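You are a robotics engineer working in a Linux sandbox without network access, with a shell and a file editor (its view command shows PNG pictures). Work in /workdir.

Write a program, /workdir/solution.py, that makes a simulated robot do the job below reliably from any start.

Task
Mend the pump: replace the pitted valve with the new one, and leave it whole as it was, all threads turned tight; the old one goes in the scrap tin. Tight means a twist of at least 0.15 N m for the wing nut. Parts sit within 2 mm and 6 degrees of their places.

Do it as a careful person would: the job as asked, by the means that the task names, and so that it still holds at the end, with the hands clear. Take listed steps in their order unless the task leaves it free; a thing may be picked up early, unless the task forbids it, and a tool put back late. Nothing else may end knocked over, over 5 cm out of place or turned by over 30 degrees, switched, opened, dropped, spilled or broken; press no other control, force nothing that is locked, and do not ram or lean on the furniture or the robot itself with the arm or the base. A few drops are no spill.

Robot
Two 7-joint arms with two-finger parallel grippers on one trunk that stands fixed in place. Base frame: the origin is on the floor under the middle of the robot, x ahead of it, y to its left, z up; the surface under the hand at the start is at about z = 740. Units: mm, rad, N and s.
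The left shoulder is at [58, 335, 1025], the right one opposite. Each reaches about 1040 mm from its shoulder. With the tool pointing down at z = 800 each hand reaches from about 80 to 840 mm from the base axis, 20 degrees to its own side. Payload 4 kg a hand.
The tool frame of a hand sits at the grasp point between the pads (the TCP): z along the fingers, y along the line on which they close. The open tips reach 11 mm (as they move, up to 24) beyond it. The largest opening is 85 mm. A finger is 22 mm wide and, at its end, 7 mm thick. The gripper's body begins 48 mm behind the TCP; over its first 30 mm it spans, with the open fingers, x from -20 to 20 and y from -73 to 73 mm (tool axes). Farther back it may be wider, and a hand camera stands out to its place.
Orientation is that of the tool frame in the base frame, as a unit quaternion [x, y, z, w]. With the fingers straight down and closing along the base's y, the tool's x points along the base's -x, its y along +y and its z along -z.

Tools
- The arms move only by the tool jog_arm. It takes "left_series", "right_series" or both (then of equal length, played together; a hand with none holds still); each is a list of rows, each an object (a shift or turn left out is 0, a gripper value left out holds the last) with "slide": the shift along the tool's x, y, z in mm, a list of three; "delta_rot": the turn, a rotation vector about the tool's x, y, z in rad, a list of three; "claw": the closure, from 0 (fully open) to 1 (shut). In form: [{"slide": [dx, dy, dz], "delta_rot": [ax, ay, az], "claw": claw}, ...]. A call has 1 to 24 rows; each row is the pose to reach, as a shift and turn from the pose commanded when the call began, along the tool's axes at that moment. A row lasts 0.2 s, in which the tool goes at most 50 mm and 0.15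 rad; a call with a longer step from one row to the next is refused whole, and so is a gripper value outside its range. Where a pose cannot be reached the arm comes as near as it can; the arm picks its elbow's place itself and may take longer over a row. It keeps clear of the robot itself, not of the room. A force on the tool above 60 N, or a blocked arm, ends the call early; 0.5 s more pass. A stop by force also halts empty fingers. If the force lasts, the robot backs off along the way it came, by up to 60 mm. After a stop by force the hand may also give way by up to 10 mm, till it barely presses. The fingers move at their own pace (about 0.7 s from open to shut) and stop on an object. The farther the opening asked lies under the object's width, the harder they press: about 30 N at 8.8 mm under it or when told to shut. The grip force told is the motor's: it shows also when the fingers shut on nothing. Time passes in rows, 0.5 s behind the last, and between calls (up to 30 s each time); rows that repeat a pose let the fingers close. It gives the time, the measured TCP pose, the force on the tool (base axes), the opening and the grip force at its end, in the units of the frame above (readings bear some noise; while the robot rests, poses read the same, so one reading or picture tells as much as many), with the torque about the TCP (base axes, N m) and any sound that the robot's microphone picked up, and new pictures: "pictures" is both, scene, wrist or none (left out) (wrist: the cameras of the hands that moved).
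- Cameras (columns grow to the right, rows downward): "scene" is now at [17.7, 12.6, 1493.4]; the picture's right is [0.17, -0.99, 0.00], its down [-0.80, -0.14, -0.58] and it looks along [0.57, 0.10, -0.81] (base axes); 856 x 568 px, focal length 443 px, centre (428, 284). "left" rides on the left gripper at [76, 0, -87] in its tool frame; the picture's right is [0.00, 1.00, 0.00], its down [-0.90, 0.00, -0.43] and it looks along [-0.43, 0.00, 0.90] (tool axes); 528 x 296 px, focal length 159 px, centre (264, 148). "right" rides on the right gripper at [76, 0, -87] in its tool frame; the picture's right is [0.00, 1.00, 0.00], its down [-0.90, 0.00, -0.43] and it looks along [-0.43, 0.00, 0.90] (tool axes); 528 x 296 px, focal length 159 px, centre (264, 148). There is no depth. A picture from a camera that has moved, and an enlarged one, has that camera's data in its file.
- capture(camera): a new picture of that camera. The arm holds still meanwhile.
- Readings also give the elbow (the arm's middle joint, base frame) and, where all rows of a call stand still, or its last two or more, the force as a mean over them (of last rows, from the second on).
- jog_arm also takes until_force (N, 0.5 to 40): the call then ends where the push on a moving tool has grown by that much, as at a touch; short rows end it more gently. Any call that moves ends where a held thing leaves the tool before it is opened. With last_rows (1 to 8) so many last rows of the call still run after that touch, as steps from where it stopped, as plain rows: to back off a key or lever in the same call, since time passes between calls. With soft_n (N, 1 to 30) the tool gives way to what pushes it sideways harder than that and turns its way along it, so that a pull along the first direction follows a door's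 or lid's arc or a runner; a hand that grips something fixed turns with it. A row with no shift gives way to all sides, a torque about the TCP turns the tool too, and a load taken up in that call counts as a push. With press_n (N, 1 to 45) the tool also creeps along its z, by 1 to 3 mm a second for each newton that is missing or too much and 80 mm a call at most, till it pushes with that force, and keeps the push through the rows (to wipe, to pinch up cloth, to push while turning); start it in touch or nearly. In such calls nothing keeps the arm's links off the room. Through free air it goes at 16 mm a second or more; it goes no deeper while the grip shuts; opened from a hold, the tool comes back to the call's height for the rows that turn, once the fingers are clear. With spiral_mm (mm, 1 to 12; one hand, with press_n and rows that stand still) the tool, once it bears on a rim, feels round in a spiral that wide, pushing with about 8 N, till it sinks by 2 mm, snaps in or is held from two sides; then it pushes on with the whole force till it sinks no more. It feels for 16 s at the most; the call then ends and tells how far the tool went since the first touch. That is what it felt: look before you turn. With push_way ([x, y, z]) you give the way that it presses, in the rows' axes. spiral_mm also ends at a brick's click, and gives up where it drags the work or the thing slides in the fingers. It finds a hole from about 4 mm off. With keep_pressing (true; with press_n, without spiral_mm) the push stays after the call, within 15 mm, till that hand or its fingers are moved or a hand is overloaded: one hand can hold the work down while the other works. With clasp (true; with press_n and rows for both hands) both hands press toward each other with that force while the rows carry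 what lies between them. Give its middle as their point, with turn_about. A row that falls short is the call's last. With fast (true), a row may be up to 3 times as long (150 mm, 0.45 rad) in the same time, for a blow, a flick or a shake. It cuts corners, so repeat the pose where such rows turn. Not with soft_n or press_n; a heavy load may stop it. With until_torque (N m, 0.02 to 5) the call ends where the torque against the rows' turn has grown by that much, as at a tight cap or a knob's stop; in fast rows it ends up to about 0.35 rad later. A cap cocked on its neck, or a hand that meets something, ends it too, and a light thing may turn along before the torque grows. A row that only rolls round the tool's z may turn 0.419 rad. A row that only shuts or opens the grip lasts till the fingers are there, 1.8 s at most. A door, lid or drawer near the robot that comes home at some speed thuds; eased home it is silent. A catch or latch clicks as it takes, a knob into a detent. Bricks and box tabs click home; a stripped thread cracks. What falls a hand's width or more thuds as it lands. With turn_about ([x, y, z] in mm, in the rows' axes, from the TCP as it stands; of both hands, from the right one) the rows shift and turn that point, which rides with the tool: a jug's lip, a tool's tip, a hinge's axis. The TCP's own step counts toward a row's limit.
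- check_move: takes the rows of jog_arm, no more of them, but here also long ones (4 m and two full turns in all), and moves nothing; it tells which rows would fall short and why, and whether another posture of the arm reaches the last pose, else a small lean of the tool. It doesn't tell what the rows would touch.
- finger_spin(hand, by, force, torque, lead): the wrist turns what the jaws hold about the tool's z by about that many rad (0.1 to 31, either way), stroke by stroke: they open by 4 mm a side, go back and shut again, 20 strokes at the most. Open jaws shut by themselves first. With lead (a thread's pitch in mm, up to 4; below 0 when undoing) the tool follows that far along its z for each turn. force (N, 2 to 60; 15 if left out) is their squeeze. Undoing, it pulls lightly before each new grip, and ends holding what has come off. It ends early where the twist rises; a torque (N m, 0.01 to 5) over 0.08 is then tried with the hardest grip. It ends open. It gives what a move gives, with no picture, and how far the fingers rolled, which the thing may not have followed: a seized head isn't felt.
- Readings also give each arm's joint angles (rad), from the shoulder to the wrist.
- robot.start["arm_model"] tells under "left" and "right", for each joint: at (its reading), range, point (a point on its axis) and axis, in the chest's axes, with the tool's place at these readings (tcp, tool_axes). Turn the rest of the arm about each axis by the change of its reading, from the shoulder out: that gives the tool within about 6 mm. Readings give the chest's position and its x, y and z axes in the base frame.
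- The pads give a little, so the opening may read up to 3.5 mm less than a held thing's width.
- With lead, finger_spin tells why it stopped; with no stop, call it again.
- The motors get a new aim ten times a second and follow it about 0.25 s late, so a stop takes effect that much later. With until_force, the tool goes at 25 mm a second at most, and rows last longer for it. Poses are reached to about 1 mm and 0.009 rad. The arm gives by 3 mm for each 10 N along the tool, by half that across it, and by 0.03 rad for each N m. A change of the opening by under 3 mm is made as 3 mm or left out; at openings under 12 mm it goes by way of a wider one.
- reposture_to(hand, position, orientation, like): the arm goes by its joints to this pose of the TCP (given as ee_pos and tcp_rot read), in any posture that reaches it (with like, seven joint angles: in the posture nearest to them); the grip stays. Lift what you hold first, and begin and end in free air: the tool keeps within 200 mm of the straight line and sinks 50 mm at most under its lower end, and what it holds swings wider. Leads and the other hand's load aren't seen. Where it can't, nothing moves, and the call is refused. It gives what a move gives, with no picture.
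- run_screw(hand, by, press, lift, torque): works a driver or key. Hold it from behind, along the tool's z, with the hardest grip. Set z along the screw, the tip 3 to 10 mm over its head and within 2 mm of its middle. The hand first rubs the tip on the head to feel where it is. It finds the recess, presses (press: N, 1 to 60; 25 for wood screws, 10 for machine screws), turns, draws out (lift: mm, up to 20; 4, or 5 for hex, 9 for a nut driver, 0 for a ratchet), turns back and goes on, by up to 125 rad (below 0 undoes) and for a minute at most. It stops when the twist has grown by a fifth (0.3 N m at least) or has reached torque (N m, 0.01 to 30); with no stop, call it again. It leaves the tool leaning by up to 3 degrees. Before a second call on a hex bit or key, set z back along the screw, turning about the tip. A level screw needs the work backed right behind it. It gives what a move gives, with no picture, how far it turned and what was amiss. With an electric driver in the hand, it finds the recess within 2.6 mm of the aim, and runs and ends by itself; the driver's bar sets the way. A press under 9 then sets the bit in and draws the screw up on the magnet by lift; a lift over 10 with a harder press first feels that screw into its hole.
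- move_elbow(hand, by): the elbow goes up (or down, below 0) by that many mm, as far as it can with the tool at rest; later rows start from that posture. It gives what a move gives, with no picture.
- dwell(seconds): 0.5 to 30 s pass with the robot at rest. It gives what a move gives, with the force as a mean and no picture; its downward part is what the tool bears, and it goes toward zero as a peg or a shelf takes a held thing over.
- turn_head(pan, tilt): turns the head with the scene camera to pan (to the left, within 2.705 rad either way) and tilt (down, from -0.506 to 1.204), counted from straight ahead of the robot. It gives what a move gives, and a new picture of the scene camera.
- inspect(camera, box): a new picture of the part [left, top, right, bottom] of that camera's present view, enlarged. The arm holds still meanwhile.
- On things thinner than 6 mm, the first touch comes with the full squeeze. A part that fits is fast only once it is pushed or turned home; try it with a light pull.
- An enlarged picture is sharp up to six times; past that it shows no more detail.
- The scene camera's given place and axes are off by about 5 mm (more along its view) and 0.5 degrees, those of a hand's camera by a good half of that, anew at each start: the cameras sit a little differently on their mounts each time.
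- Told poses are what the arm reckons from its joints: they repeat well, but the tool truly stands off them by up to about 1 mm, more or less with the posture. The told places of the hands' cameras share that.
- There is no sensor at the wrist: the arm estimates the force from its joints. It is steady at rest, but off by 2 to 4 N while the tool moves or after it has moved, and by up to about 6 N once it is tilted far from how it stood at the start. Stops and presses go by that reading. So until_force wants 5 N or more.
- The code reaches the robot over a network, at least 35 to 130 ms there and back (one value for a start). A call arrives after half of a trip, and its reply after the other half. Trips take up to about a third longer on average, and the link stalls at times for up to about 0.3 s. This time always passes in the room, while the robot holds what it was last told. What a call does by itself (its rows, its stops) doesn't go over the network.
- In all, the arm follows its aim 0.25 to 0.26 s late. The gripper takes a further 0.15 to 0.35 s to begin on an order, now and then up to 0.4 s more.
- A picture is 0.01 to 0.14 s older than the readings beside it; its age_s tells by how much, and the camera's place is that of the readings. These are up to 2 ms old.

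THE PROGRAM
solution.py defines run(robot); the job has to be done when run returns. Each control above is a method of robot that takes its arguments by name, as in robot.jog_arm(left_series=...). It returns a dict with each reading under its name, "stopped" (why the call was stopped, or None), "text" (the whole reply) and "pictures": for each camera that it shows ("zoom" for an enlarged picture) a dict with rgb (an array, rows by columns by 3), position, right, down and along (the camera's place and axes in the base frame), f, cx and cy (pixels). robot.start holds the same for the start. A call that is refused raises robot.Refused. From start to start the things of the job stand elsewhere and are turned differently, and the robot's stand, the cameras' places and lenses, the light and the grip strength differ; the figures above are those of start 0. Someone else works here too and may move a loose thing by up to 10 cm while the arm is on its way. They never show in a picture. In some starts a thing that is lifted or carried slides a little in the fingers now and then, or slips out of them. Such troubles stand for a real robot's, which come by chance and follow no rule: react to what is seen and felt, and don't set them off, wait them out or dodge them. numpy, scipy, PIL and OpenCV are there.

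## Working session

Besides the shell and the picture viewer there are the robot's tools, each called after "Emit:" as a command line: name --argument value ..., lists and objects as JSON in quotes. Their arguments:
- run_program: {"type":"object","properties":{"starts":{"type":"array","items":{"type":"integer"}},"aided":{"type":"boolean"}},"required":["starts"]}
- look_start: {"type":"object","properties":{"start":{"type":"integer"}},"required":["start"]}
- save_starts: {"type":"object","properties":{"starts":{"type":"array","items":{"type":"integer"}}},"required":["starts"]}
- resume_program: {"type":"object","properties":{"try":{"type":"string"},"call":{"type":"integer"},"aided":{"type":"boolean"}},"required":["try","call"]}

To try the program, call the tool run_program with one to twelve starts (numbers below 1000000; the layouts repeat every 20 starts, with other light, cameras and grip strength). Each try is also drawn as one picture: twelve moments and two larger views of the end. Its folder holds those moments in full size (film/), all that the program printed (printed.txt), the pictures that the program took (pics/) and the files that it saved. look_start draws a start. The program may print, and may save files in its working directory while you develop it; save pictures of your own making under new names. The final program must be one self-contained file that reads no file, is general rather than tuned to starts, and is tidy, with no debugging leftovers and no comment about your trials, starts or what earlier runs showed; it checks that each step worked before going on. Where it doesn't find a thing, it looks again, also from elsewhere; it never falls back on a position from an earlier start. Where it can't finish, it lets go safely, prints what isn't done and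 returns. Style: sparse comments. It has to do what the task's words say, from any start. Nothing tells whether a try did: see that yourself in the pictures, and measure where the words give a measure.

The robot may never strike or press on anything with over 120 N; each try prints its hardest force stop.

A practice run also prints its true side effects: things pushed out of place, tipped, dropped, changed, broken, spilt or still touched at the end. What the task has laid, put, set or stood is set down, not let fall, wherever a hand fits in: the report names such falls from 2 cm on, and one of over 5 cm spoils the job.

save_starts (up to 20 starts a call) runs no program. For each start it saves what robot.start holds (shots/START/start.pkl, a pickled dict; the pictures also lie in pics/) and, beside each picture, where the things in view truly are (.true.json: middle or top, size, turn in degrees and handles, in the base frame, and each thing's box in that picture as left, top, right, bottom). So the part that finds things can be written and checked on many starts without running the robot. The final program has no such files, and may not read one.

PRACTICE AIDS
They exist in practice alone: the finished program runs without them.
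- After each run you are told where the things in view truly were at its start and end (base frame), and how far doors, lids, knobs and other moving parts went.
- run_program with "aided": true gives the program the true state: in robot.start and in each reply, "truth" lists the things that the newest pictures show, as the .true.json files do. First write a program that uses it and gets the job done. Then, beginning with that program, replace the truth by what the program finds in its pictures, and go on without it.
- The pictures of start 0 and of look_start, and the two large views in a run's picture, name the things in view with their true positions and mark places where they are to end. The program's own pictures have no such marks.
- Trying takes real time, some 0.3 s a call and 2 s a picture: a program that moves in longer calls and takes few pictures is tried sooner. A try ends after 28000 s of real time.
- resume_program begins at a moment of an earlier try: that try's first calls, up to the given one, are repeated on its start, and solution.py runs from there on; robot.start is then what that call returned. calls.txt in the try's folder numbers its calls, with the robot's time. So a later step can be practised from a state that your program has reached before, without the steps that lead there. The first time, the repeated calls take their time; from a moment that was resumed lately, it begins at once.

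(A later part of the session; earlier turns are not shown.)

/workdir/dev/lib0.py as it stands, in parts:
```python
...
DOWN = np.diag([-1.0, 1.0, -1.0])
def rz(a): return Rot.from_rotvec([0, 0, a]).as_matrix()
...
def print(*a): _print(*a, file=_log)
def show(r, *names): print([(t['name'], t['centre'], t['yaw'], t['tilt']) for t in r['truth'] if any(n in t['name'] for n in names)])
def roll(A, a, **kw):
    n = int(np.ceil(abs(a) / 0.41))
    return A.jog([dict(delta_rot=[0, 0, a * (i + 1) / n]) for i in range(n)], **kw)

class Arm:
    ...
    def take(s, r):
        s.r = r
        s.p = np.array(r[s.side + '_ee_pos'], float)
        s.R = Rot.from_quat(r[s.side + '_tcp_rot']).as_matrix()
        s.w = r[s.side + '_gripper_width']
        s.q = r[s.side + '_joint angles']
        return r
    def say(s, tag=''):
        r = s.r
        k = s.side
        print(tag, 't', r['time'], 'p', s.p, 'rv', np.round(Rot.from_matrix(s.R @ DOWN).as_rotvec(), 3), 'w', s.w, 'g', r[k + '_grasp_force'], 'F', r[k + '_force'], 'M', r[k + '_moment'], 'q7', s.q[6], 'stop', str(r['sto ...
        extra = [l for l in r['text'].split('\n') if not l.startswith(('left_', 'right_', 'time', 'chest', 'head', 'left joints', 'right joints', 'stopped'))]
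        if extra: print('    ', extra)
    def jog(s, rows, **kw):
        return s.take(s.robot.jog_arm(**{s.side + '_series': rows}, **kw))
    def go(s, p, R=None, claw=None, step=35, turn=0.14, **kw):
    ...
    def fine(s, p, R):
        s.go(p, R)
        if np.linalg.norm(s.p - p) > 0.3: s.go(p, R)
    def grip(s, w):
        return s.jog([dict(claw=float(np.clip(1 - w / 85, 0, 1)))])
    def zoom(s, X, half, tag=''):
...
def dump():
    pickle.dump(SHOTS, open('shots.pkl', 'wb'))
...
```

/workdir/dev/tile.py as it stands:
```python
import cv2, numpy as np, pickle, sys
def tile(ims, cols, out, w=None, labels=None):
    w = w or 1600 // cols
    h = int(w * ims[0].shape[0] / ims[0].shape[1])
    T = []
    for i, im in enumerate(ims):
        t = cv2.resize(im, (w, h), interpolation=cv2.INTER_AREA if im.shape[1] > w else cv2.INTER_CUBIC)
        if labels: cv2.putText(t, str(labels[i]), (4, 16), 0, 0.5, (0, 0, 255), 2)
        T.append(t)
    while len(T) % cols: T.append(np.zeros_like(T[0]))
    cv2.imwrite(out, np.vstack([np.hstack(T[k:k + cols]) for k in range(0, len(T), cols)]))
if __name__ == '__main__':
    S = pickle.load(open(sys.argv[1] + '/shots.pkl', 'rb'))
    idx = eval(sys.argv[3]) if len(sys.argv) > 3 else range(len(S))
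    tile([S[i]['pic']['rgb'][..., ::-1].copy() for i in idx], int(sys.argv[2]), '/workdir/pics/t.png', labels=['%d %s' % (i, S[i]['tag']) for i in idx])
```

View /workdir/pics/t.png

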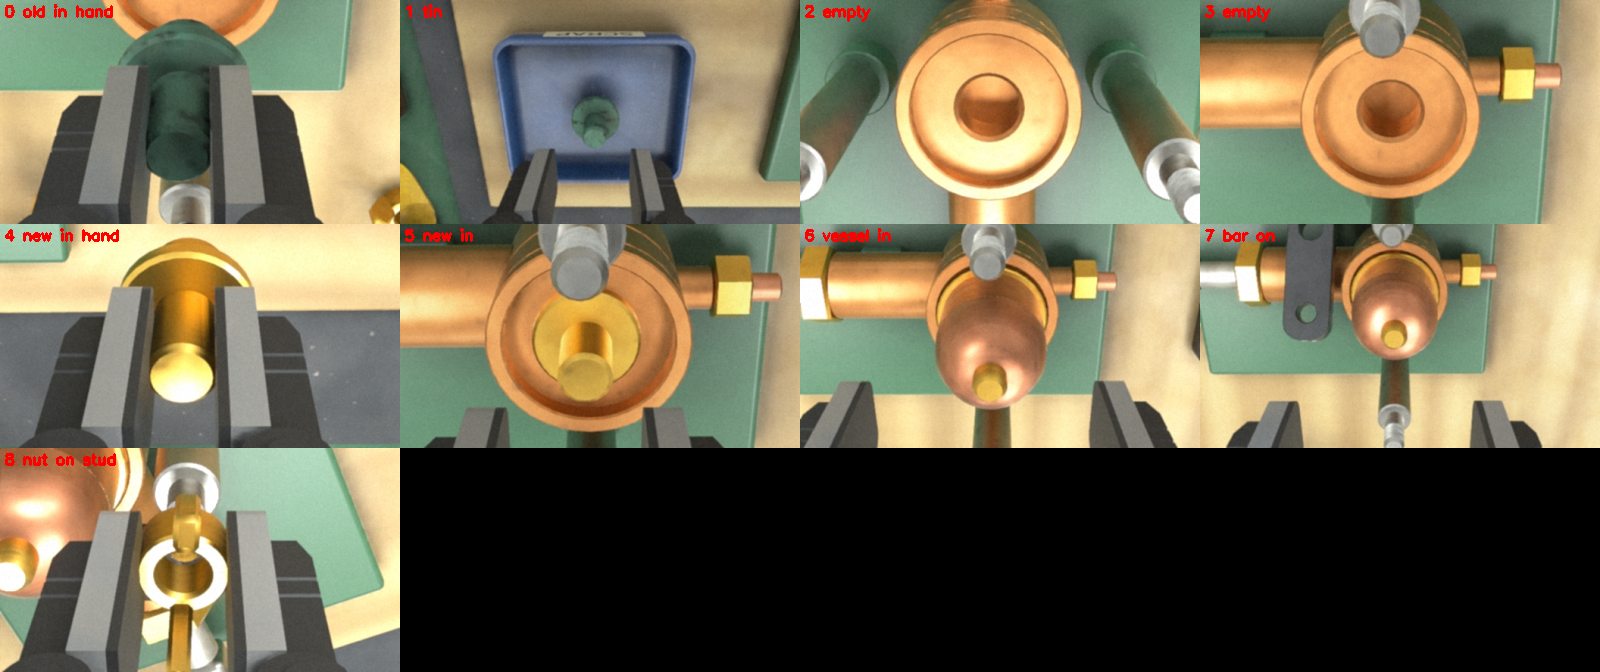

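```bash
cd /workdir
awk '$3=="jog_arm" && $2>436 && $2<447' runs/010_start1/calls.txt | tr '\n' ';'
cat > dev/e6.py <<'EOF'
def run(robot):
    L, R = Arm(robot, 'left'), Arm(robot, 'right')
    L.f = 159.3
    Y = rz(np.pi / 2) @ DOWN
    def rel(d, n=1, hold=0, **kw):
        p0 = L.p.copy()
        t = Y.T @ np.array(d, float)
        L.jog([dict(slide=list(t * min(i + 1, n) / n)) for i in range(n + hold)], **kw)
        rel.c += d
        print('cmd', d, n, hold, 'moved', L.p - p0, 'err', L.p - rel.c, 'rot', Rot.from_matrix(L.R @ Y.T).as_rotvec() * 1000, L.r['left_force'])
    L.go([515, 0, 940], Y)
    rel.c = np.array([515., 0, 940])
    rel([0, 0, 0]); rel([0, 0, -20], 2); rel([0, 0, 0], 1, 3)
    for d in [.3, .3, .3, -.3, -.3, -.3, -.6, -.6, .6, .6, 1, -1]: rel([d, 0, 0])
    for d in [.3, .3, -.3, -.3, -.6, .6, 1, -1]: rel([0, d, 0])
    for n in [1, 2, 5, 10]:
        rel([0, 0, 20], n); rel([0, 0, -20], n)
    rel([0, 0, 20], 2)
    for k in range(2):
        rel([-60, 30, 0], 2); rel([60, -30, 0], 2); rel([0, 0, -20], 4); rel([0, 0, 20], 2)
    for k in range(3):
        L.go([515, 0, 908], Y); L.say('closing in')
    L.jog([dict(slide=[0, 0, 3 * i]) for i in range(1, 10)], until_force=8); L.say('bar down')
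    show(L.r, 'bar')
    assert L.p[2] < 887
    L.grip(44)
    L.go(L.p + [0, 0, 45], Y)
    L.go([430, -110, 930], rz(0.6) @ DOWN)
    L.go([430, -110, 930], rz(-0.4) @ DOWN)
    L.fine([430, -110, 781.5], rz(-0.4) @ DOWN)
    L.grip(0); L.say('nut')
    L.go([430, -110, 930])
    L.go([515, -40, 930])
    roll(L, -2 * np.pi)
    L.fine([515, -40, 909], L.R)
    L.jog([dict(slide=[0, 0, 2 * i]) for i in range(1, 6)], until_force=6); L.say('nut touches')
    for k in range(9):
        n = 16
        L.jog([dict(delta_rot=[0, 0, 2 * np.pi * (i + 1) / n]) for i in range(n)], until_torque=0.3, press_n=5); L.say('turned')
        if L.r['stopped']: break
        if k < 2:
            z0 = L.p[2]
            L.jog([dict(slide=[0, 0, -5])]); L.say('pulled')
            L.jog([dict(slide=[0, 0, 4])])
        L.grip(44)
        roll(L, -2 * np.pi)
        L.grip(0); L.say('regrip')
    L.zoom([515, -40, 885], 44, 'nut on stud'); show(L.r, 'nut', 'feed')
    for k in range(6):
        roll(L, 0.03); L.say('more')
    L.grip(44)
    L.zoom([515, -40, 885], 44, 'nut on stud'); show(L.r, 'nut', 'feed')
    dump()
EOF
cat dev/lib0.py dev/e6.py > solution.py
```

```text
(no output)
```

```bash
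cd /workdir; awk '$2>436 && $2<447' runs/010_start1/calls.txt | tr '\n' ';'
```

```text
269 436.9 s jog_arm;270 437.7 s jog_arm;271 439.1 s jog_arm;272 441.7 s jog_arm;273 443.2 s jog_arm;274 444.1 s jog_arm;275 444.9 s jog_arm;276 446.1 s jog_arm;
```

Emit:
resume_program --try "010_start1" --call 272 --aided true

```text
start 1: the program crashed; ended at 491 s after 45 calls; force stops 0; side effects: pump bridge is still touched; picture: runs/011_start1/film.png
truly, at the start (base frame, mm): new valve middle [565.0, 121.0, 773.0], turned 31.0 degrees; air vessel middle [515.0, 0.0, 838.0], turned -90.0 degrees; clamp bar middle [515.0, 0.0, 864.0], turned -90.0 degrees; wing nut middle [515.0, 40.0, 879.0], turned -90.0 degrees; wing nut middle [515.0, -40.0, 879.0], turned -90.0 degrees; pump tin top [580.0, -175.0, 759.0], turned -90.0 degrees; scrap tin middle [580.0, -175.0, 766.0], turned -90.0 degrees; feed pump middle [545.0, 0.0, 817.0], turned -90.0 degrees; pump kit board middle [510.0, 0.0, 758.0], turned -90.0 degrees; safety valve middle [455.0, 315.0, 769.0], turned -90.0 degrees; grease cup middle [375.0, 315.0, 758.0], turned -90.0 degrees; engine lamp middle [453.0, 385.0, 773.0], turned -90.0 degrees
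truly, at the end (base frame, mm): air vessel middle [515.0, 0.0, 838.0], turned -93.0 degrees; clamp bar middle [515.0, 0.0, 872.0], turned -90.0 degrees; wing nut middle [430.0, 130.0, 765.0], turned 157.0 degrees; wing nut middle [430.0, -110.0, 765.0], turned 157.0 degrees; pitted valve middle [581.0, -175.0, 777.0], turned -180.0 degrees; pump tin top [580.0, -175.0, 759.0], turned -90.0 degrees; feed pump middle [545.0, 0.0, 817.0], turned -90.0 degrees; pump kit board middle [510.0, 0.0, 758.0], turned -90.0 degrees; scrap tin middle [580.0, -175.0, 766.0], turned -90.0 degrees; leaflet middle [846.0, -41.0, 873.0], turned -91.0 degrees; safety valve middle [455.0, 315.0, 769.0], turned -90.0 degrees; wooden tray middle [470.0, -420.0, 754.0], turned -90.0 degrees; grease cup middle [375.0, 315.0, 758.0], turned -90.0 degrees; engine lamp middle [453.0, 385.0, 773.0], turned -90.0 degrees; carrying block middle [570.0, 395.0, 752.0], turned -90.0 degrees; grease cup middle [375.0, 385.0, 758.0], turned -90.0 degrees
Traceback (most recent call last):
  File "solution.py", line 95, in run
    assert L.p[2] < 887
           ^^^^^^^^^^^^
AssertionError
```

```bash
cd /workdir; d=$(ls -d runs/* | tail -1); echo $d; cut -c1-220 $d/log.txt; tail -1 $d/calls.txt
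```

```text
runs/011_start1
cmd [0, 0, 0] 1 0 moved [-0.3 -0.1  0.3] err [ 0.1 -0.   0.7] rot [-0.    -2.827 -1.413] [-0.5, 1.0, -1.5]
cmd [0, 0, -20] 2 0 moved [ -0.2   0.  -20.2] err [-0.1  0.   0.5] rot [-0.    -2.827 -1.413] [0.9, 0.8, -0.7]
cmd [0, 0, 0] 1 3 moved [ 0.1 -0.1 -0.6] err [ 0.  -0.1 -0.1] rot [-0.    -2.827 -1.413] [1.1, 0.6, -1.3]
cmd [0.3, 0, 0] 1 0 moved [1.  0.  0.7] err [ 0.7 -0.1  0.6] rot [-0.    -2.827 -1.413] [0.7, 0.0, -2.1]
cmd [0.3, 0, 0] 1 0 moved [-0.2  0.  -0.1] err [ 0.2 -0.1  0.5] rot [-0.    -2.827 -1.413] [0.6, 0.0, -2.0]
cmd [0.3, 0, 0] 1 0 moved [0. 0. 0.] err [-0.1 -0.1  0.5] rot [-0.    -2.827 -1.413] [0.6, 0.0, -2.2]
cmd [-0.3, 0, 0] 1 0 moved [0. 0. 0.] err [ 0.2 -0.1  0.5] rot [-0.    -2.827 -1.413] [0.7, 0.0, -2.0]
cmd [-0.3, 0, 0] 1 0 moved [0. 0. 0.] err [ 0.5 -0.1  0.5] rot [-0.    -2.827 -1.413] [0.5, 0.0, -2.0]
cmd [-0.3, 0, 0] 1 0 moved [0. 0. 0.] err [ 0.8 -0.1  0.5] rot [-0.    -2.827 -1.413] [0.6, 0.0, -2.1]
cmd [-0.6, 0, 0] 1 0 moved [-1.1  0.1 -0.3] err [0.3 0.  0.2] rot [-0.    -2.827 -1.413] [1.2, 0.1, -1.7]
cmd [-0.6, 0, 0] 1 0 moved [-1.  -0.1  0.6] err [-0.1 -0.1  0.8] rot [-0.    -2.827 -1.413] [1.2, 0.3, -1.8]
cmd [0.6, 0, 0] 1 0 moved [ 1.3 -0.2 -0.6] err [ 0.6 -0.3  0.2] rot [-0.    -2.827 -1.413] [0.7, -0.3, -1.9]
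cmd [0.6, 0, 0] 1 0 moved [-0.1  0.1  0.1] err [-0.1 -0.2  0.3] rot [-0.    -2.827 -1.413] [0.8, -0.2, -1.8]
cmd [1, 0, 0] 1 0 moved [ 1.8  0.1 -0.1] err [ 0.7 -0.1  0.2] rot [-0.    -2.827 -1.413] [0.7, 0.4, -1.1]
cmd [-1, 0, 0] 1 0 moved [-1.1  0.   0.4] err [ 0.6 -0.1  0.6] rot [-0.    -2.827 -1.413] [0.6, 0.7, -1.0]
cmd [0, 0.3, 0] 1 0 moved [ 0.1  0.1 -0.1] err [ 0.7 -0.3  0.5] rot [-0.    -2.827 -1.413] [0.7, 0.6, -0.9]
cmd [0, 0.3, 0] 1 0 moved [-0.1  1.1 -0.7] err [ 0.6  0.5 -0.2] rot [-0.    -2.827 -1.413] [0.2, 0.0, -1.3]
cmd [0, -0.3, 0] 1 0 moved [ 0.  -0.2  0.2] err [0.6 0.6 0. ] rot [-0.    -2.827 -1.413] [0.3, 0.0, -1.2]
cmd [0, -0.3, 0] 1 0 moved [ 0.  -1.2  0.4] err [ 0.6 -0.3  0.4] rot [-0.    -2.827 -1.413] [0.3, 0.5, -1.8]
cmd [0, -0.6, 0] 1 0 moved [ 0.   0.2 -0.1] err [0.6 0.5 0.3] rot [-0.    -2.827 -1.413] [0.4, 0.5, -1.7]
cmd [0, 0.6, 0] 1 0 moved [0.  0.  0.1] err [ 0.6 -0.1  0.4] rot [-0.    -2.827 -1.413] [0.4, 0.4, -1.8]
cmd [0, 1, 0] 1 0 moved [ 0.   1.1 -0.6] err [ 0.6  0.  -0.2] rot [-0.    -2.827 -1.413] [0.7, 0.2, -0.6]
cmd [0, -1, 0] 1 0 moved [-0.1 -1.1  1. ] err [ 0.5 -0.1  0.8] rot [-0.    -2.827 -1.413] [0.9, 0.8, -1.0]
cmd [0, 0, 20] 1 0 moved [-0.2  0.9 19. ] err [ 0.3  0.8 -0.2] rot [-0.    -2.827 -1.413] [0.9, 0.4, -2.0]
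cmd [0, 0, -20] 1 0 moved [  0.1  -1.3 -19.3] err [ 0.4 -0.5  0.5] rot [-0.    -2.827 -1.413] [1.0, -1.1, -0.8]
cmd [0, 0, 20] 2 0 moved [-0.9  0.8 20.2] err [-0.5  0.3  0.7] rot [-0.    -2.827 -1.413] [0.8, 0.7, -2.9]
cmd [0, 0, -20] 2 0 moved [  1.    0.  -20.4] err [0.5 0.3 0.3] rot [-0.    -2.827 -1.413] [-0.1, 0.4, -0.3]
cmd [0, 0, 20] 5 0 moved [-0.3 -0.6 20.6] err [ 0.2 -0.3  0.9] rot [-0.    -2.827 -1.413] [0.8, 0.5, -2.6]
cmd [0, 0, -20] 5 0 moved [ -0.1   0.  -21.3] err [ 0.1 -0.3 -0.4] rot [-0.    -2.827 -1.413] [0.6, 0.2, -0.4]
cmd [0, 0, 20] 10 0 moved [ 0.5  0.6 21.3] err [0.6 0.3 0.9] rot [-0.    -2.827 -1.413] [1.0, -0.2, -2.7]
cmd [0, 0, -20] 10 0 moved [ -0.2  -0.6 -19.4] err [ 0.4 -0.3  1.5] rot [-0.    -2.827 -1.413] [1.0, -0.3, -0.8]
cmd [0, 0, 20] 2 0 moved [-0.9  0.5 18.8] err [-0.5  0.2  0.3] rot [-0.    -2.827 -1.413] [-0.2, -0.5, -1.7]
cmd [-60, 30, 0] 2 0 moved [-59.7  30.6  -0.7] err [-0.2  0.8 -0.4] rot [-2.829 -8.487 -2.829] [0.9, -0.6, -1.7]
cmd [60, -30, 0] 2 0 moved [ 59.7 -30.7  -0.3] err [-0.5  0.1 -0.7] rot [-1.414 -4.243 -2.829] [-1.5, 0.1, -1.7]
cmd [0, 0, -20] 4 0 moved [  0.4  -0.6 -19.7] err [-0.1 -0.5 -0.4] rot [-1.414 -4.243 -2.829] [-0.5, -0.2, 0.2]
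cmd [0, 0, 20] 2 0 moved [ 0.1  0.4 20.5] err [ 0.  -0.1  0.1] rot [-1.414 -7.072 -2.829] [0.6, 0.1, -2.1]
cmd [-60, 30, 0] 2 0 moved [-59.7  30.8   0. ] err [0.3 0.7 0.1] rot [-4.243 -7.072 -2.829] [1.3, -0.6, -1.9]
cmd [60, -30, 0] 2 0 moved [ 59.4 -30.4   0.1] err [-0.3  0.3  0.2] rot [-1.414 -7.072 -2.829] [0.3, 0.9, -1.1]
cmd [0, 0, -20] 4 0 moved [  0.1  -0.4 -20.2] err [-0.2 -0.1  0. ] rot [-1.414 -4.243 -2.829] [0.2, -0.3, -0.1]
cmd [0, 0, 20] 2 0 moved [ 0.   0.1 20.5] err [-0.2  0.   0.5] rot [-4.243 -7.072 -2.829] [0.9, -0.6, -3.1]
closing in t 487.4 p [515.5  -0.3 907.7] rv [-0.002  0.004  1.568] w 21.9 g 43.0 F [0.5, 0.7, -1.3] M [-0.06, 0.01, -0.03] q7 0.735 stop None
closing in t 488.2 p [514.3   0.2 907.5] rv [ 0.007 -0.002  1.569] w 21.9 g 42.5 F [1.4, 1.2, -1.6] M [-0.2, 0.11, -0.1] q7 0.73 stop None
closing in t 489.1 p [515.5   0.6 908.8] rv [-0.004 -0.002  1.576] w 21.9 g 42.9 F [1.6, 1.0, -1.7] M [-0.08, 0.08, -0.06] q7 0.724 stop None
bar down t 491.3 p [515.2   0.5 893.3] rv [-0.002 -0.004  1.574] w 21.9 g 42.7 F [0.2, -0.7, 1.8] M [0.05, -0.04, 0.06] q7 0.702 stop stopped in row 8 (left hand): the force on the tool changed by as much
[('clamp bar', [515.0, 0.0, 872.0], -90.0, 0)]
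317 491.3 s jog_arm
```

```bash
cd /workdir
python3 - <<'EOF'
s=open('dev/e6.py').read()
a=s.index("    def rel("); b=s.index("    show(L.r, 'bar')")
s=s[:a]+"""    for k in range(2):
        L.jog([dict()] * 5, press_n=12); L.say('pressed')
"""+s[b:]
open('dev/e7.py','w').write(s)
EOF
cat dev/lib0.py dev/e7.py > solution.py
```

```text
(no output)
```

Emit:
resume_program --try "011_start1" --call 317 --aided true

```text
start 1: the program crashed; ended at 495 s after 2 calls; force stops 0; side effects: pump bridge is still touched; picture: runs/012_start1/film.png
truly, at the start (base frame, mm): new valve middle [565.0, 121.0, 773.0], turned 31.0 degrees; air vessel middle [515.0, 0.0, 838.0], turned -90.0 degrees; clamp bar middle [515.0, 0.0, 864.0], turned -90.0 degrees; wing nut middle [515.0, 40.0, 879.0], turned -90.0 degrees; wing nut middle [515.0, -40.0, 879.0], turned -90.0 degrees; pump tin top [580.0, -175.0, 759.0], turned -90.0 degrees; scrap tin middle [580.0, -175.0, 766.0], turned -90.0 degrees; feed pump middle [545.0, 0.0, 817.0], turned -90.0 degrees; pump kit board middle [510.0, 0.0, 758.0], turned -90.0 degrees; safety valve middle [455.0, 315.0, 769.0], turned -90.0 degrees; grease cup middle [375.0, 315.0, 758.0], turned -90.0 degrees; engine lamp middle [453.0, 385.0, 773.0], turned -90.0 degrees
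truly, at the end (base frame, mm): air vessel middle [515.0, 0.0, 838.0], turned -93.0 degrees; clamp bar middle [515.0, 0.0, 872.0], turned -90.0 degrees; wing nut middle [430.0, 130.0, 765.0], turned 157.0 degrees; wing nut middle [430.0, -110.0, 765.0], turned 157.0 degrees; pitted valve middle [582.0, -175.0, 777.0], turned -180.0 degrees; pump tin top [580.0, -175.0, 759.0], turned -90.0 degrees; feed pump middle [545.0, 0.0, 817.0], turned -90.0 degrees; pump kit board middle [510.0, 0.0, 758.0], turned -90.0 degrees; scrap tin middle [580.0, -175.0, 766.0], turned -90.0 degrees; leaflet middle [846.0, -41.0, 873.0], turned -91.0 degrees; safety valve middle [455.0, 315.0, 769.0], turned -90.0 degrees; wooden tray middle [470.0, -420.0, 754.0], turned -90.0 degrees; grease cup middle [375.0, 315.0, 758.0], turned -90.0 degrees; engine lamp middle [453.0, 385.0, 773.0], turned -90.0 degrees; carrying block middle [570.0, 395.0, 752.0], turned -90.0 degrees; grease cup middle [375.0, 385.0, 758.0], turned -90.0 degrees
Traceback (most recent call last):
  File "solution.py", line 78, in run
    assert L.p[2] < 887
           ^^^^^^^^^^^^
AssertionError
```

```bash
cd /workdir; d=$(ls -d runs/* | tail -1); echo $d; cut -c1-250 $d/log.txt; tail -1 $d/calls.txt
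```

```text
runs/012_start1
pressed t 492.9 p [515.1   0.2 893. ] rv [-0.004 -0.007  1.574] w 21.9 g 42.8 F [-2.1, 1.8, 11.4] M [-0.01, 0.06, 0.02] q7 0.702 stop None
pressed t 494.5 p [515.1   0.1 893. ] rv [-0.004 -0.007  1.574] w 21.9 g 42.7 F [-1.9, 1.2, 10.5] M [0.21, 0.05, 0.19] q7 0.702 stop None
[('clamp bar', [515.0, 0.0, 872.0], -90.0, 1)]
319 494.5 s jog_arm
```

```bash
cd /workdir; python3 - <<'EOF'
s=open('dev/e7.py').read()
a=s.index("    for k in range(2):\n        L.jog([dict()]"); b=s.index("    show(L.r, 'bar')")
s=s[:a]+"""    L.zoom([515, 0, 875], 100, 'bar stuck')
    L.zoom([515, -40, 875], 44, 'bar stuck')
    dump()
    for r in [0.6, 1.2, 2.0]:
        for d in [(r, 0), (-r, r), (-r, -r), (r, -r), (0, r)]:
            L.jog([dict(slide=[d[0], d[1], 0])] * 2, press_n=8); L.say('wiggle %s' % (d,))
        if L.p[2] < 887: break
"""+s[b:]
open('dev/e7.py','w').write(s)
EOF
cat dev/lib0.py dev/e7.py > solution.py
```

```text
(no output)
```

Emit:
resume_program --try "011_start1" --call 317 --aided true

```text
start 1: the program ran to its end; ended at 609 s after 56 calls; force stops 0; side effects: none; picture: runs/013_start1/film.png
truly, at the start (base frame, mm): new valve middle [565.0, 121.0, 773.0], turned 31.0 degrees; air vessel middle [515.0, 0.0, 838.0], turned -90.0 degrees; clamp bar middle [515.0, 0.0, 864.0], turned -90.0 degrees; wing nut middle [515.0, 40.0, 879.0], turned -90.0 degrees; wing nut middle [515.0, -40.0, 879.0], turned -90.0 degrees; pump tin top [580.0, -175.0, 759.0], turned -90.0 degrees; scrap tin middle [580.0, -175.0, 766.0], turned -90.0 degrees; feed pump middle [545.0, 0.0, 817.0], turned -90.0 degrees; pump kit board middle [510.0, 0.0, 758.0], turned -90.0 degrees; safety valve middle [455.0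, 315.0, 769.0], turned -90.0 degrees; grease cup middle [375.0, 315.0, 758.0], turned -90.0 degrees; engine lamp middle [453.0, 385.0, 773.0], turned -90.0 degrees
truly, at the end (base frame, mm): air vessel middle [515.0, 0.0, 838.0], turned -93.0 degrees; clamp bar middle [515.0, 0.0, 864.0], turned -90.0 degrees; wing nut middle [430.0, 130.0, 765.0], turned 157.0 degrees; wing nut middle [515.0, -40.0, 883.0], turned 22.0 degrees; pitted valve middle [582.0, -175.0, 777.0], turned -180.0 degrees; pump tin top [580.0, -175.0, 759.0], turned -90.0 degrees; feed pump middle [545.0, 0.0, 817.0], turned -90.0 degrees; pump kit board middle [510.0, 0.0, 758.0], turned -90.0 degrees; scrap tin middle [580.0, -175.0, 766.0], turned -90.0 degrees; leaflet middle [846.0, -41.0, 873.0], turned -91.0 degrees; wooden tray middle [470.0, -420.0, 754.0], turned -90.0 degrees; safety valve middle [455.0, 315.0, 769.0], turned -90.0 degrees; grease cup middle [375.0, 315.0, 758.0], turned -90.0 degrees; duster middle [723.0, -410.0, 753.0], its own corners [[613.0, -308.0, 745.0], [623.0, -522.0, 741.0], [830.0, -538.0, 741.0], [834.0, -285.0, 741.0]], 37% lying open; engine lamp middle [453.0, 385.0, 773.0], turned -90.0 degrees
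```

```bash
cd /workdir; d=$(ls -d runs/* | tail -1); echo $d; cut -c1-250 $d/log.txt; tail -1 $d/calls.txt; python3 dev/tile.py $d 2
```

```text
runs/013_start1
wiggle (0.6, 0) t 492.5 p [515.1   0.1 893. ] rv [-0.002 -0.004  1.574] w 21.9 g 42.8 F [-1.0, 1.7, 6.0] M [0.2, 0.02, 0.03] q7 0.702 stop None
wiggle (-0.6, 0.6) t 493.5 p [515.1   0.1 893. ] rv [-0.002 -0.004  1.574] w 21.9 g 42.5 F [-1.1, 1.1, 7.2] M [0.02, 0.03, 0.08] q7 0.702 stop None
wiggle (-0.6, -0.6) t 494.5 p [515.1   0.1 893. ] rv [-0.004 -0.007  1.574] w 21.9 g 42.1 F [-0.9, -0.4, 7.5] M [0.26, -0.01, 0.11] q7 0.702 stop None
wiggle (0.6, -0.6) t 495.5 p [515.2   0.1 893. ] rv [-0.002 -0.004  1.574] w 21.9 g 42.9 F [-2.6, 1.0, 7.7] M [0.22, 0.04, 0.11] q7 0.703 stop None
wiggle (0, 0.6) t 496.5 p [515.1   0.1 893. ] rv [-0.002 -0.004  1.574] w 21.9 g 43.1 F [-0.8, 0.7, 5.8] M [0.15, 0.02, 0.1] q7 0.703 stop None
wiggle (1.2, 0) t 497.5 p [515.1  -0.  893. ] rv [-0.002 -0.004  1.574] w 21.9 g 42.6 F [-1.6, 2.4, 7.8] M [0.09, 0.01, 0.04] q7 0.703 stop None
wiggle (-1.2, 1.2) t 498.5 p [515.  -0. 893.] rv [-0.004 -0.007  1.574] w 21.9 g 43.2 F [0.4, 1.3, 6.3] M [-0.17, -0.04, 0.06] q7 0.7 stop None
wiggle (-1.2, -1.2) t 499.6 p [515.    0.2 892.7] rv [-0.009  0.002  1.574] w 21.9 g 42.9 F [-1.4, 0.4, 6.8] M [-0.22, -0.05, 0.07] q7 0.705 stop None
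wiggle (1.2, -1.2) t 500.6 p [515.1   0.1 892.7] rv [-0.007  0.002  1.574] w 21.9 g 42.8 F [-3.0, 1.7, 5.7] M [-0.19, -0.03, 0.06] q7 0.707 stop None
wiggle (0, 1.2) t 501.6 p [515.    0.1 892.6] rv [-0.009  0.     1.574] w 21.9 g 42.7 F [-2.0, 1.6, 6.9] M [-0.17, -0.06, 0.06] q7 0.705 stop None
wiggle (2.0, 0) t 502.6 p [515.1  -0.1 892.7] rv [-0.004 -0.002  1.574] w 21.9 g 43.0 F [-2.5, 4.3, 7.7] M [-0.15, 0.03, 0.03] q7 0.703 stop None
wiggle (-2.0, 2.0) t 503.6 p [514.    0.2 889.8] rv [-0.004 -0.007  1.574] w 21.9 g 42.9 F [3.2, 0.4, -0.7] M [-0.04, 0.06, -0.05] q7 0.698 stop None
wiggle (-2.0, -2.0) t 504.6 p [514.5   1.1 885.7] rv [-0.002 -0.002  1.572] w 21.9 g 42.3 F [-0.1, -2.0, 0.5] M [-0.12, 0.09, 0.08] q7 0.702 stop None
wiggle (2.0, -2.0) t 505.6 p [515.3   0.5 884.9] rv [ 0.004 -0.002  1.574] w 21.9 g 42.9 F [-3.6, 0.1, 6.0] M [0.11, 0.13, 0.11] q7 0.703 stop None
wiggle (0, 2.0) t 506.6 p [515.2   0.5 884.9] rv [ 0.002 -0.004  1.572] w 21.9 g 43.4 F [-0.8, -0.2, 5.4] M [0.1, 0.07, 0.02] q7 0.7 stop None
[('clamp bar', [515.0, 0.0, 864.0], -90.0, 0)]
nut t 518.2 p [ 430.  -109.8  781.6] rv [-0.002 -0.006 -0.403] w 15.9 g 42.8 F [0.0, 0.8, 1.0] M [-0.09, -0.1, -0.02] q7 2.149 stop None
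nut touches t 530.7 p [515.  -40.3 903.3] rv [ 0.004 -0.006 -0.403] w 15.9 g 43.1 F [-0.8, -0.4, 1.8] M [-0.05, -0.17, 0.01] q7 -2.787 stop stopped in row 5 (left hand): the force on the tool changed by as much
turned t 540.8 p [514.9 -40.  901.7] rv [ 0.    -0.004 -0.399] w 15.9 g 43.1 F [-1.6, 2.7, 6.6] M [-0.15, -0.04, 0.05] q7 2.789 stop None
pulled t 541.6 p [514.9 -40.  901.8] rv [ 0.    -0.004 -0.399] w 15.9 g 42.6 F [0.6, 0.7, -2.3] M [-0.22, -0.12, 0.01] q7 2.789 stop None
regrip t 551.4 p [514.5 -40.2 899.8] rv [ 0.004 -0.004 -0.397] w 15.9 g 42.9 F [0.6, 0.4, 0.9] M [-0.11, -0.07, 0.01] q7 -2.766 stop None
turned t 561.4 p [514.5 -40.1 898.3] rv [ 0.002 -0.004 -0.405] w 15.9 g 43.0 F [0.2, 1.5, 4.6] M [-0.04, 0.3, -0.07] q7 2.855 stop None
pulled t 563.0 p [514.5 -40.1 898.3] rv [ 0.002 -0.002 -0.403] w 15.9 g 43.1 F [2.4, -0.4, -5.2] M [-0.15, 0.18, -0.11] q7 2.854 stop None
regrip t 574.9 p [514.3 -40.1 896.9] rv [ 0.004 -0.002 -0.399] w 15.9 g 43.0 F [-0.1, 0.0, 0.7] M [-0.14, -0.16, -0.02] q7 -2.765 stop None
turned t 585.0 p [514.3 -39.8 895.1] rv [-0.002 -0.002 -0.401] w 15.9 g 43.0 F [-0.6, -0.6, 5.2] M [0.21, -0.04, 0.02] q7 2.847 stop None
regrip t 594.7 p [514.6 -40.2 893.1] rv [ 0.004 -0.004 -0.397] w 15.9 g 42.8 F [1.2, 0.2, 2.3] M [0.0, -0.02, -0.15] q7 -2.759 stop None
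turned t 602.0 p [515.5 -39.9 892.7] rv [ 0.005  0.003 -2.595] w 15.9 g 43.0 F [0.7, 0.6, -0.3] M [-0.03, 0.0, -0.2] q7 -0.707 stop stopped in row 6 (left hand): the torque grew by the amount asked; the
[('wing nut', [430.0, 130.0, 765.0], 157.0, 0), ('wing nut', [515.0, -40.0, 883.0], 32.0, 0), ('feed pump', [545.0, 0.0, 817.0], -90.0, 0)]
more t 602.9 p [515.5 -40.  892.7] rv [ 0.005 -0.    -2.616] w 15.9 g 42.9 F [0.4, 0.2, -0.7] M [-0.06, -0.07, 0.08] q7 -0.688 stop None
more t 603.7 p [515.5 -40.  892.7] rv [ 0.005 -0.    -2.649] w 15.9 g 42.9 F [0.5, 0.7, -0.4] M [-0.1, -0.01, 0.05] q7 -0.658 stop None
more t 604.5 p [515.5 -40.  892.7] rv [ 0.003 -0.    -2.684] w 15.9 g 42.9 F [1.3, 0.6, -0.4] M [-0.14, 0.15, 0.16] q7 -0.63 stop None
more t 605.3 p [515.5 -40.  892.7] rv [ 0.003 -0.    -2.706] w 15.9 g 43.5 F [1.3, 0.4, -0.3] M [-0.11, 0.03, 0.0] q7 -0.607 stop None
more t 606.1 p [515.5 -40.  892.7] rv [ 0.003 -0.    -2.739] w 15.9 g 43.3 F [1.2, 0.8, 0.3] M [-0.11, 0.12, 0.07] q7 -0.578 stop None
more t 606.9 p [515.5 -40.  892.7] rv [ 0.003 -0.    -2.768] w 15.9 g 42.8 F [0.8, 0.7, 0.5] M [-0.09, -0.01, 0.12] q7 -0.552 stop None
[('wing nut', [430.0, 130.0, 765.0], 157.0, 0), ('wing nut', [515.0, -40.0, 883.0], 22.0, 0), ('feed pump', [545.0, 0.0, 817.0], -90.0, 0)]
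373 608.5 s inspect
```

View /workdir/pics/t.png

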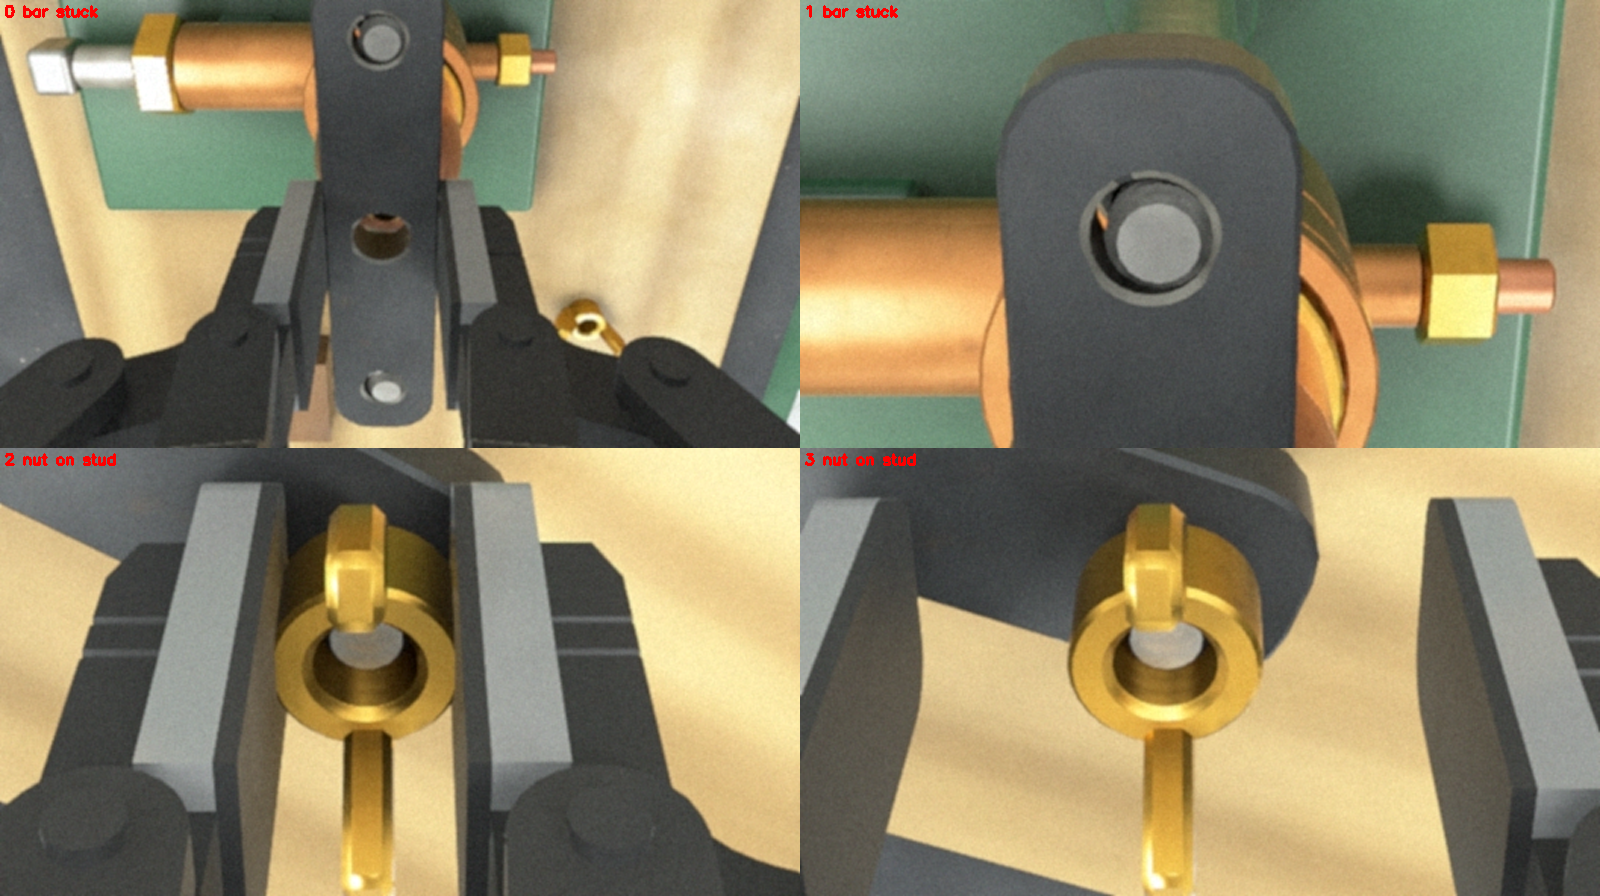

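```bash
cd /workdir
cat > dev/e8.py <<'EOF'
def run(robot):
    L, R = Arm(robot, 'left'), Arm(robot, 'right')
    L.f = 159.3
    L.jog([dict(slide=[0, 0, -6])])
    yaw = np.arctan2(-L.R[0, 1], L.R[1, 1]); print('yaw', yaw)
    roll(L, -np.pi + 0.0 * yaw) if False else None
    a = 3.9
    for k in range(9):
        L.jog([dict(claw=1, slide=[0, 0, 1.25 * a / 6.28])]); L.say('regrip')
        roll(L, a, until_torque=0.35); L.say('turned')
        if L.r['stopped']: break
        L.grip(44)
        a = 2 * np.pi
        roll(L, -a)
    print(L.r['text'])
    L.zoom([515, -40, 885], 44, 'nut on stud'); show(L.r, 'nut', 'feed')
    for k in range(10):
        L.take(robot.dwell(seconds=0.5)); L.say('rest')
        roll(L, 0.015); L.say('more')
    L.grip(44); L.say('open')
    L.zoom([515, -40, 885], 44, 'nut on stud'); show(L.r, 'nut', 'feed')
    dump()
EOF
cat dev/lib0.py dev/e8.py > solution.py
```

```text
(no output)
```

Emit:
resume_program --try "013_start1" --call 373 --aided true

```text
start 1: the program ran to its end; ended at 678 s after 38 calls; force stops 0; side effects: none; picture: runs/014_start1/film.png
truly, at the start (base frame, mm): new valve middle [565.0, 121.0, 773.0], turned 31.0 degrees; air vessel middle [515.0, 0.0, 838.0], turned -90.0 degrees; clamp bar middle [515.0, 0.0, 864.0], turned -90.0 degrees; wing nut middle [515.0, 40.0, 879.0], turned -90.0 degrees; wing nut middle [515.0, -40.0, 879.0], turned -90.0 degrees; pump tin top [580.0, -175.0, 759.0], turned -90.0 degrees; scrap tin middle [580.0, -175.0, 766.0], turned -90.0 degrees; feed pump middle [545.0, 0.0, 817.0], turned -90.0 degrees; pump kit board middle [510.0, 0.0, 758.0], turned -90.0 degrees; safety valve middle [455.0, 315.0, 769.0], turned -90.0 degrees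; grease cup middle [375.0, 315.0, 758.0], turned -90.0 degrees; engine lamp middle [453.0, 385.0, 773.0], turned -90.0 degrees
truly, at the end (base frame, mm): air vessel middle [515.0, 0.0, 838.0], turned -93.0 degrees; clamp bar middle [515.0, 0.0, 864.0], turned -90.0 degrees; wing nut middle [430.0, 130.0, 765.0], turned 157.0 degrees; wing nut middle [515.0, -40.0, 879.0], turned 131.0 degrees; pitted valve middle [582.0, -175.0, 777.0], turned -180.0 degrees; pump tin top [580.0, -175.0, 759.0], turned -90.0 degrees; feed pump middle [545.0, 0.0, 817.0], turned -90.0 degrees; pump kit board middle [510.0, 0.0, 758.0], turned -90.0 degrees; scrap tin middle [580.0, -175.0, 766.0], turned -90.0 degrees; leaflet middle [846.0, -41.0, 873.0], turned -91.0 degrees; wooden tray middle [470.0, -420.0, 754.0], turned -90.0 degrees; safety valve middle [455.0, 315.0, 769.0], turned -90.0 degrees; grease cup middle [375.0, 315.0, 758.0], turned -90.0 degrees; duster middle [723.0, -410.0, 753.0], its own corners [[613.0, -308.0, 745.0], [623.0, -522.0, 741.0], [830.0, -538.0, 741.0], [834.0, -285.0, 741.0]], 37% lying open
```

```bash
cd /workdir; d=$(ls -d runs/* | tail -1); echo $d; cut -c1-250 $d/log.txt; tail -1 $d/calls.txt
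```

```text
runs/014_start1
yaw -2.777411745061154
regrip t 611.2 p [515.2 -40.2 897.6] rv [ 0.003 -0.    -2.777] w 15.9 g 42.6 F [1.0, 0.2, -1.1] M [-0.03, -0.02, -0.12] q7 -0.548 stop None
turned t 615.7 p [514.4 -39.9 896.9] rv [ 0.    -0.004 -0.401] w 15.9 g 43.4 F [-4.5, 0.4, 0.1] M [0.04, -0.02, -0.07] q7 2.354 stop None
regrip t 625.4 p [515.4 -40.5 897. ] rv [ 0.004 -0.002 -0.389] w 15.9 g 42.7 F [0.6, 1.0, 1.1] M [-0.16, -0.09, -0.1] q7 -2.773 stop None
turned t 632.7 p [515.2 -40.2 895.4] rv [ 0.    -0.006 -0.394] w 15.9 g 43.1 F [-1.3, -0.6, 1.2] M [0.01, -0.07, -0.1] q7 2.334 stop None
regrip t 641.5 p [515.1 -40.2 895.2] rv [ 0.002 -0.004 -0.389] w 15.9 g 43.3 F [0.2, -0.8, 1.1] M [-0.08, -0.04, 0.02] q7 -2.775 stop None
turned t 647.4 p [515.  -39.7 893.9] rv [ 0.    -0.002 -0.399] w 15.9 g 43.2 F [-3.1, -1.3, 0.3] M [0.11, 0.13, -0.02] q7 2.288 stop None
regrip t 656.1 p [515.6 -40.2 894.3] rv [ 0.    -0.004 -0.387] w 15.9 g 42.7 F [-1.0, 0.5, 0.5] M [-0.12, -0.2, 0.01] q7 -2.791 stop None
turned t 657.7 p [515.1 -39.7 893.9] rv [ 0.004  0.    -1.213] w 15.9 g 43.2 F [-0.9, 0.4, 1.0] M [-0.04, -0.1, -0.33] q7 -2.19 stop stopped in row 3 (left hand): the torque grew by the amount asked; the
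time: 657.7
left_ee_pos: [515.1, -39.7, 893.9]
left_tcp_rot: [0.57, 0.822, 0.002, 0.0]
left_force: [-0.9, 0.4, 1.0]
left_moment: [-0.04, -0.1, -0.33]
left_gripper_width: 15.9
left_grasp_force: 43.2
left_joint angles: [1.079, 0.89, 0.857, 1.204, -0.648, 1.316, -2.19]
left_elbow: [223.1, 43.0, 1286.0]
right_ee_pos: [399.7, -380.0, 1100.1]
right_tcp_rot: [-0.001, 1.0, 0.0, 0.0]
right_force: [-0.5, 0.4, 0.9]
right_moment: [0.14, -0.07, 0.13]
right_gripper_width: 85.2
right_grasp_force: 0.1
right_joint angles: [-1.134, 0.223, -1.208, 1.583, 0.209, 1.48, 3.058]
right_elbow: [88.1, -413.0, 1436.0]
left joints allow a turn about the tool's z of: [6.109, -1.047]
chest position: [-0.2, 0.1, 1025.0]
chest axes: [[1.0, 0.0, 0.0], [0.0, 1.0, 0.0], [0.0, 0.0, 1.0]]
head pan, tilt: [0.042, 0.915]
stopped in row 3 (left hand): the torque grew by the amount asked; the commanded pose is now the measured one
[('wing nut', [430.0, 130.0, 765.0], 157.0, 0), ('wing nut', [515.0, -40.0, 879.0], 135.0, 0), ('feed pump', [545.0, 0.0, 817.0], -90.0, 0)]
rest t 658.9 p [515.1 -39.7 893.9] rv [ 0.006  0.    -1.208] w 15.9 g 42.4 F [-0.6, 0.8, 0.9] M [0.01, -0.25, -0.26] q7 -2.196 stop None
more t 659.7 p [515.1 -39.7 893.9] rv [ 0.006  0.    -1.21 ] w 15.9 g 43.1 F [0.1, -0.3, 0.8] M [-0.01, -0.12, 0.05] q7 -2.194 stop None
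rest t 660.8 p [515.1 -39.7 893.9] rv [ 0.006  0.    -1.211] w 15.9 g 42.9 F [0.0, -0.3, 0.9] M [-0.02, -0.3, 0.01] q7 -2.192 stop None
more t 661.6 p [515.1 -39.7 893.9] rv [ 0.006  0.    -1.223] w 15.9 g 42.4 F [-0.6, -0.3, 1.1] M [-0.18, -0.18, 0.05] q7 -2.182 stop None
rest t 662.7 p [515.1 -39.7 893.9] rv [ 0.004  0.    -1.227] w 15.9 g 42.7 F [-0.5, -0.2, 1.0] M [-0.15, -0.17, 0.07] q7 -2.178 stop None
more t 663.5 p [515.1 -39.8 893.9] rv [ 0.004  0.    -1.237] w 15.9 g 42.9 F [-0.4, -0.3, 0.7] M [-0.08, -0.14, 0.14] q7 -2.169 stop None
rest t 664.6 p [515.1 -39.8 893.9] rv [ 0.004  0.    -1.24 ] w 15.9 g 42.9 F [-0.3, -0.2, 0.6] M [-0.12, -0.18, 0.14] q7 -2.166 stop None
more t 665.4 p [515.1 -39.9 893.9] rv [ 0.006  0.    -1.253] w 15.9 g 42.7 F [-0.4, -0.8, 0.6] M [-0.02, -0.17, 0.3] q7 -2.155 stop None
rest t 666.5 p [515.1 -39.9 893.9] rv [ 0.006  0.    -1.257] w 15.9 g 42.9 F [-0.5, -0.6, 1.0] M [0.01, 0.1, 0.12] q7 -2.152 stop None
more t 667.3 p [515.1 -39.9 893.9] rv [ 0.009  0.002 -1.264] w 15.9 g 42.8 F [-1.5, -0.2, 1.4] M [0.08, -0.33, 0.25] q7 -2.147 stop None
rest t 668.4 p [515.1 -39.9 893.9] rv [ 0.009  0.    -1.27 ] w 15.9 g 42.5 F [-0.9, -0.6, 1.5] M [0.07, 0.08, 0.1] q7 -2.143 stop None
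more t 669.2 p [515.1 -39.9 893.9] rv [ 0.009  0.    -1.281] w 15.9 g 42.8 F [-0.4, -0.6, 0.4] M [-0.04, -0.13, 0.38] q7 -2.133 stop None
rest t 670.3 p [515.1 -39.9 893.9] rv [ 0.009  0.    -1.287] w 15.9 g 42.7 F [-0.9, -0.3, 0.5] M [-0.04, -0.23, 0.25] q7 -2.128 stop None
more t 671.1 p [515.1 -39.9 893.9] rv [ 0.009  0.    -1.291] w 15.9 g 42.5 F [-0.4, -0.2, 0.4] M [-0.16, -0.26, 0.36] q7 -2.124 stop None
rest t 672.2 p [515.1 -39.9 893.8] rv [ 0.009  0.    -1.299] w 15.9 g 42.5 F [-1.2, -0.2, 1.3] M [0.19, -0.18, 0.2] q7 -2.117 stop None
more t 673.0 p [515.1 -39.9 893.8] rv [ 0.009  0.    -1.31 ] w 15.9 g 43.1 F [-1.5, -0.1, 1.4] M [-0.02, -0.25, 0.44] q7 -2.108 stop None
rest t 674.1 p [515.  -39.9 893.8] rv [ 0.011  0.002 -1.317] w 15.9 g 42.1 F [0.3, 0.0, 0.6] M [0.0, -0.14, 0.16] q7 -2.101 stop None
more t 675.0 p [515.  -39.9 893.8] rv [ 0.013  0.    -1.321] w 15.9 g 42.8 F [0.0, -0.4, 0.5] M [-0.03, -0.04, 0.18] q7 -2.098 stop None
rest t 676.0 p [515.  -39.9 893.8] rv [ 0.013  0.    -1.324] w 15.9 g 43.1 F [0.1, 0.1, 0.4] M [-0.22, -0.12, 0.23] q7 -2.094 stop None
more t 676.9 p [515.  -39.9 893.8] rv [ 0.013  0.    -1.337] w 15.9 g 43.2 F [-0.1, 0.2, 0.5] M [-0.24, -0.17, 0.47] q7 -2.084 stop None
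open t 678.1 p [515.  -39.9 893.8] rv [ 0.013  0.    -1.355] w 44.4 g 0.1 F [-0.9, 0.8, 0.8] M [-0.06, -0.27, -0.05] q7 -2.066 stop None
[('wing nut', [430.0, 130.0, 765.0], 157.0, 0), ('wing nut', [515.0, -40.0, 879.0], 131.0, 0), ('feed pump', [545.0, 0.0, 817.0], -90.0, 0)]
411 678.2 s inspect
```

```bash
cd /workdir
cat > dev/e9.py <<'EOF'
def yawof(A): return np.arctan2(-A.R[0, 1], A.R[1, 1])
def run(robot):
    L, R = Arm(robot, 'left'), Arm(robot, 'right')
    L.f = 159.3
    def rep(tag):
        r = robot.capture(camera='left')
        print(tag, 'yaw %.3f' % yawof(L), 'Mz', L.r['left_moment'][2], 'w', L.w, [(t['yaw']) for t in r['truth'] if t['name'] in ('wing nut', 'feed pump')], L.r['stopped'], [l for l in L.r['text'].split('\n') if 'sound' in l or 'hear' in l])
    def slow(a, n, **kw):
        L.jog([dict(delta_rot=[0, 0, a * (i + 1) / n]) for i in range(n)], **kw)
    L.grip(0); rep('grip')
    for k in range(8):
        slow(-0.02, 1); print('back', '%.3f' % yawof(L), L.r['left_moment'][2])
    rep('undone')
    slow(-0.5, 4); rep('undone')
    for tq in [0.25, 0.4, 0.55, 0.7]:
        slow(1.0, 24, until_torque=tq); rep('tq %.2f' % tq)
    for k in range(10):
        slow(0.03, 1); print('on', '%.3f' % yawof(L), L.r['left_moment'][2])
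    rep('on')
    for k in range(12):
        slow(-0.02, 1); print('back', '%.3f' % yawof(L), L.r['left_moment'][2])
    rep('undone')
EOF
cat dev/lib0.py dev/e9.py > solution.py
```

```text
(no output)
```

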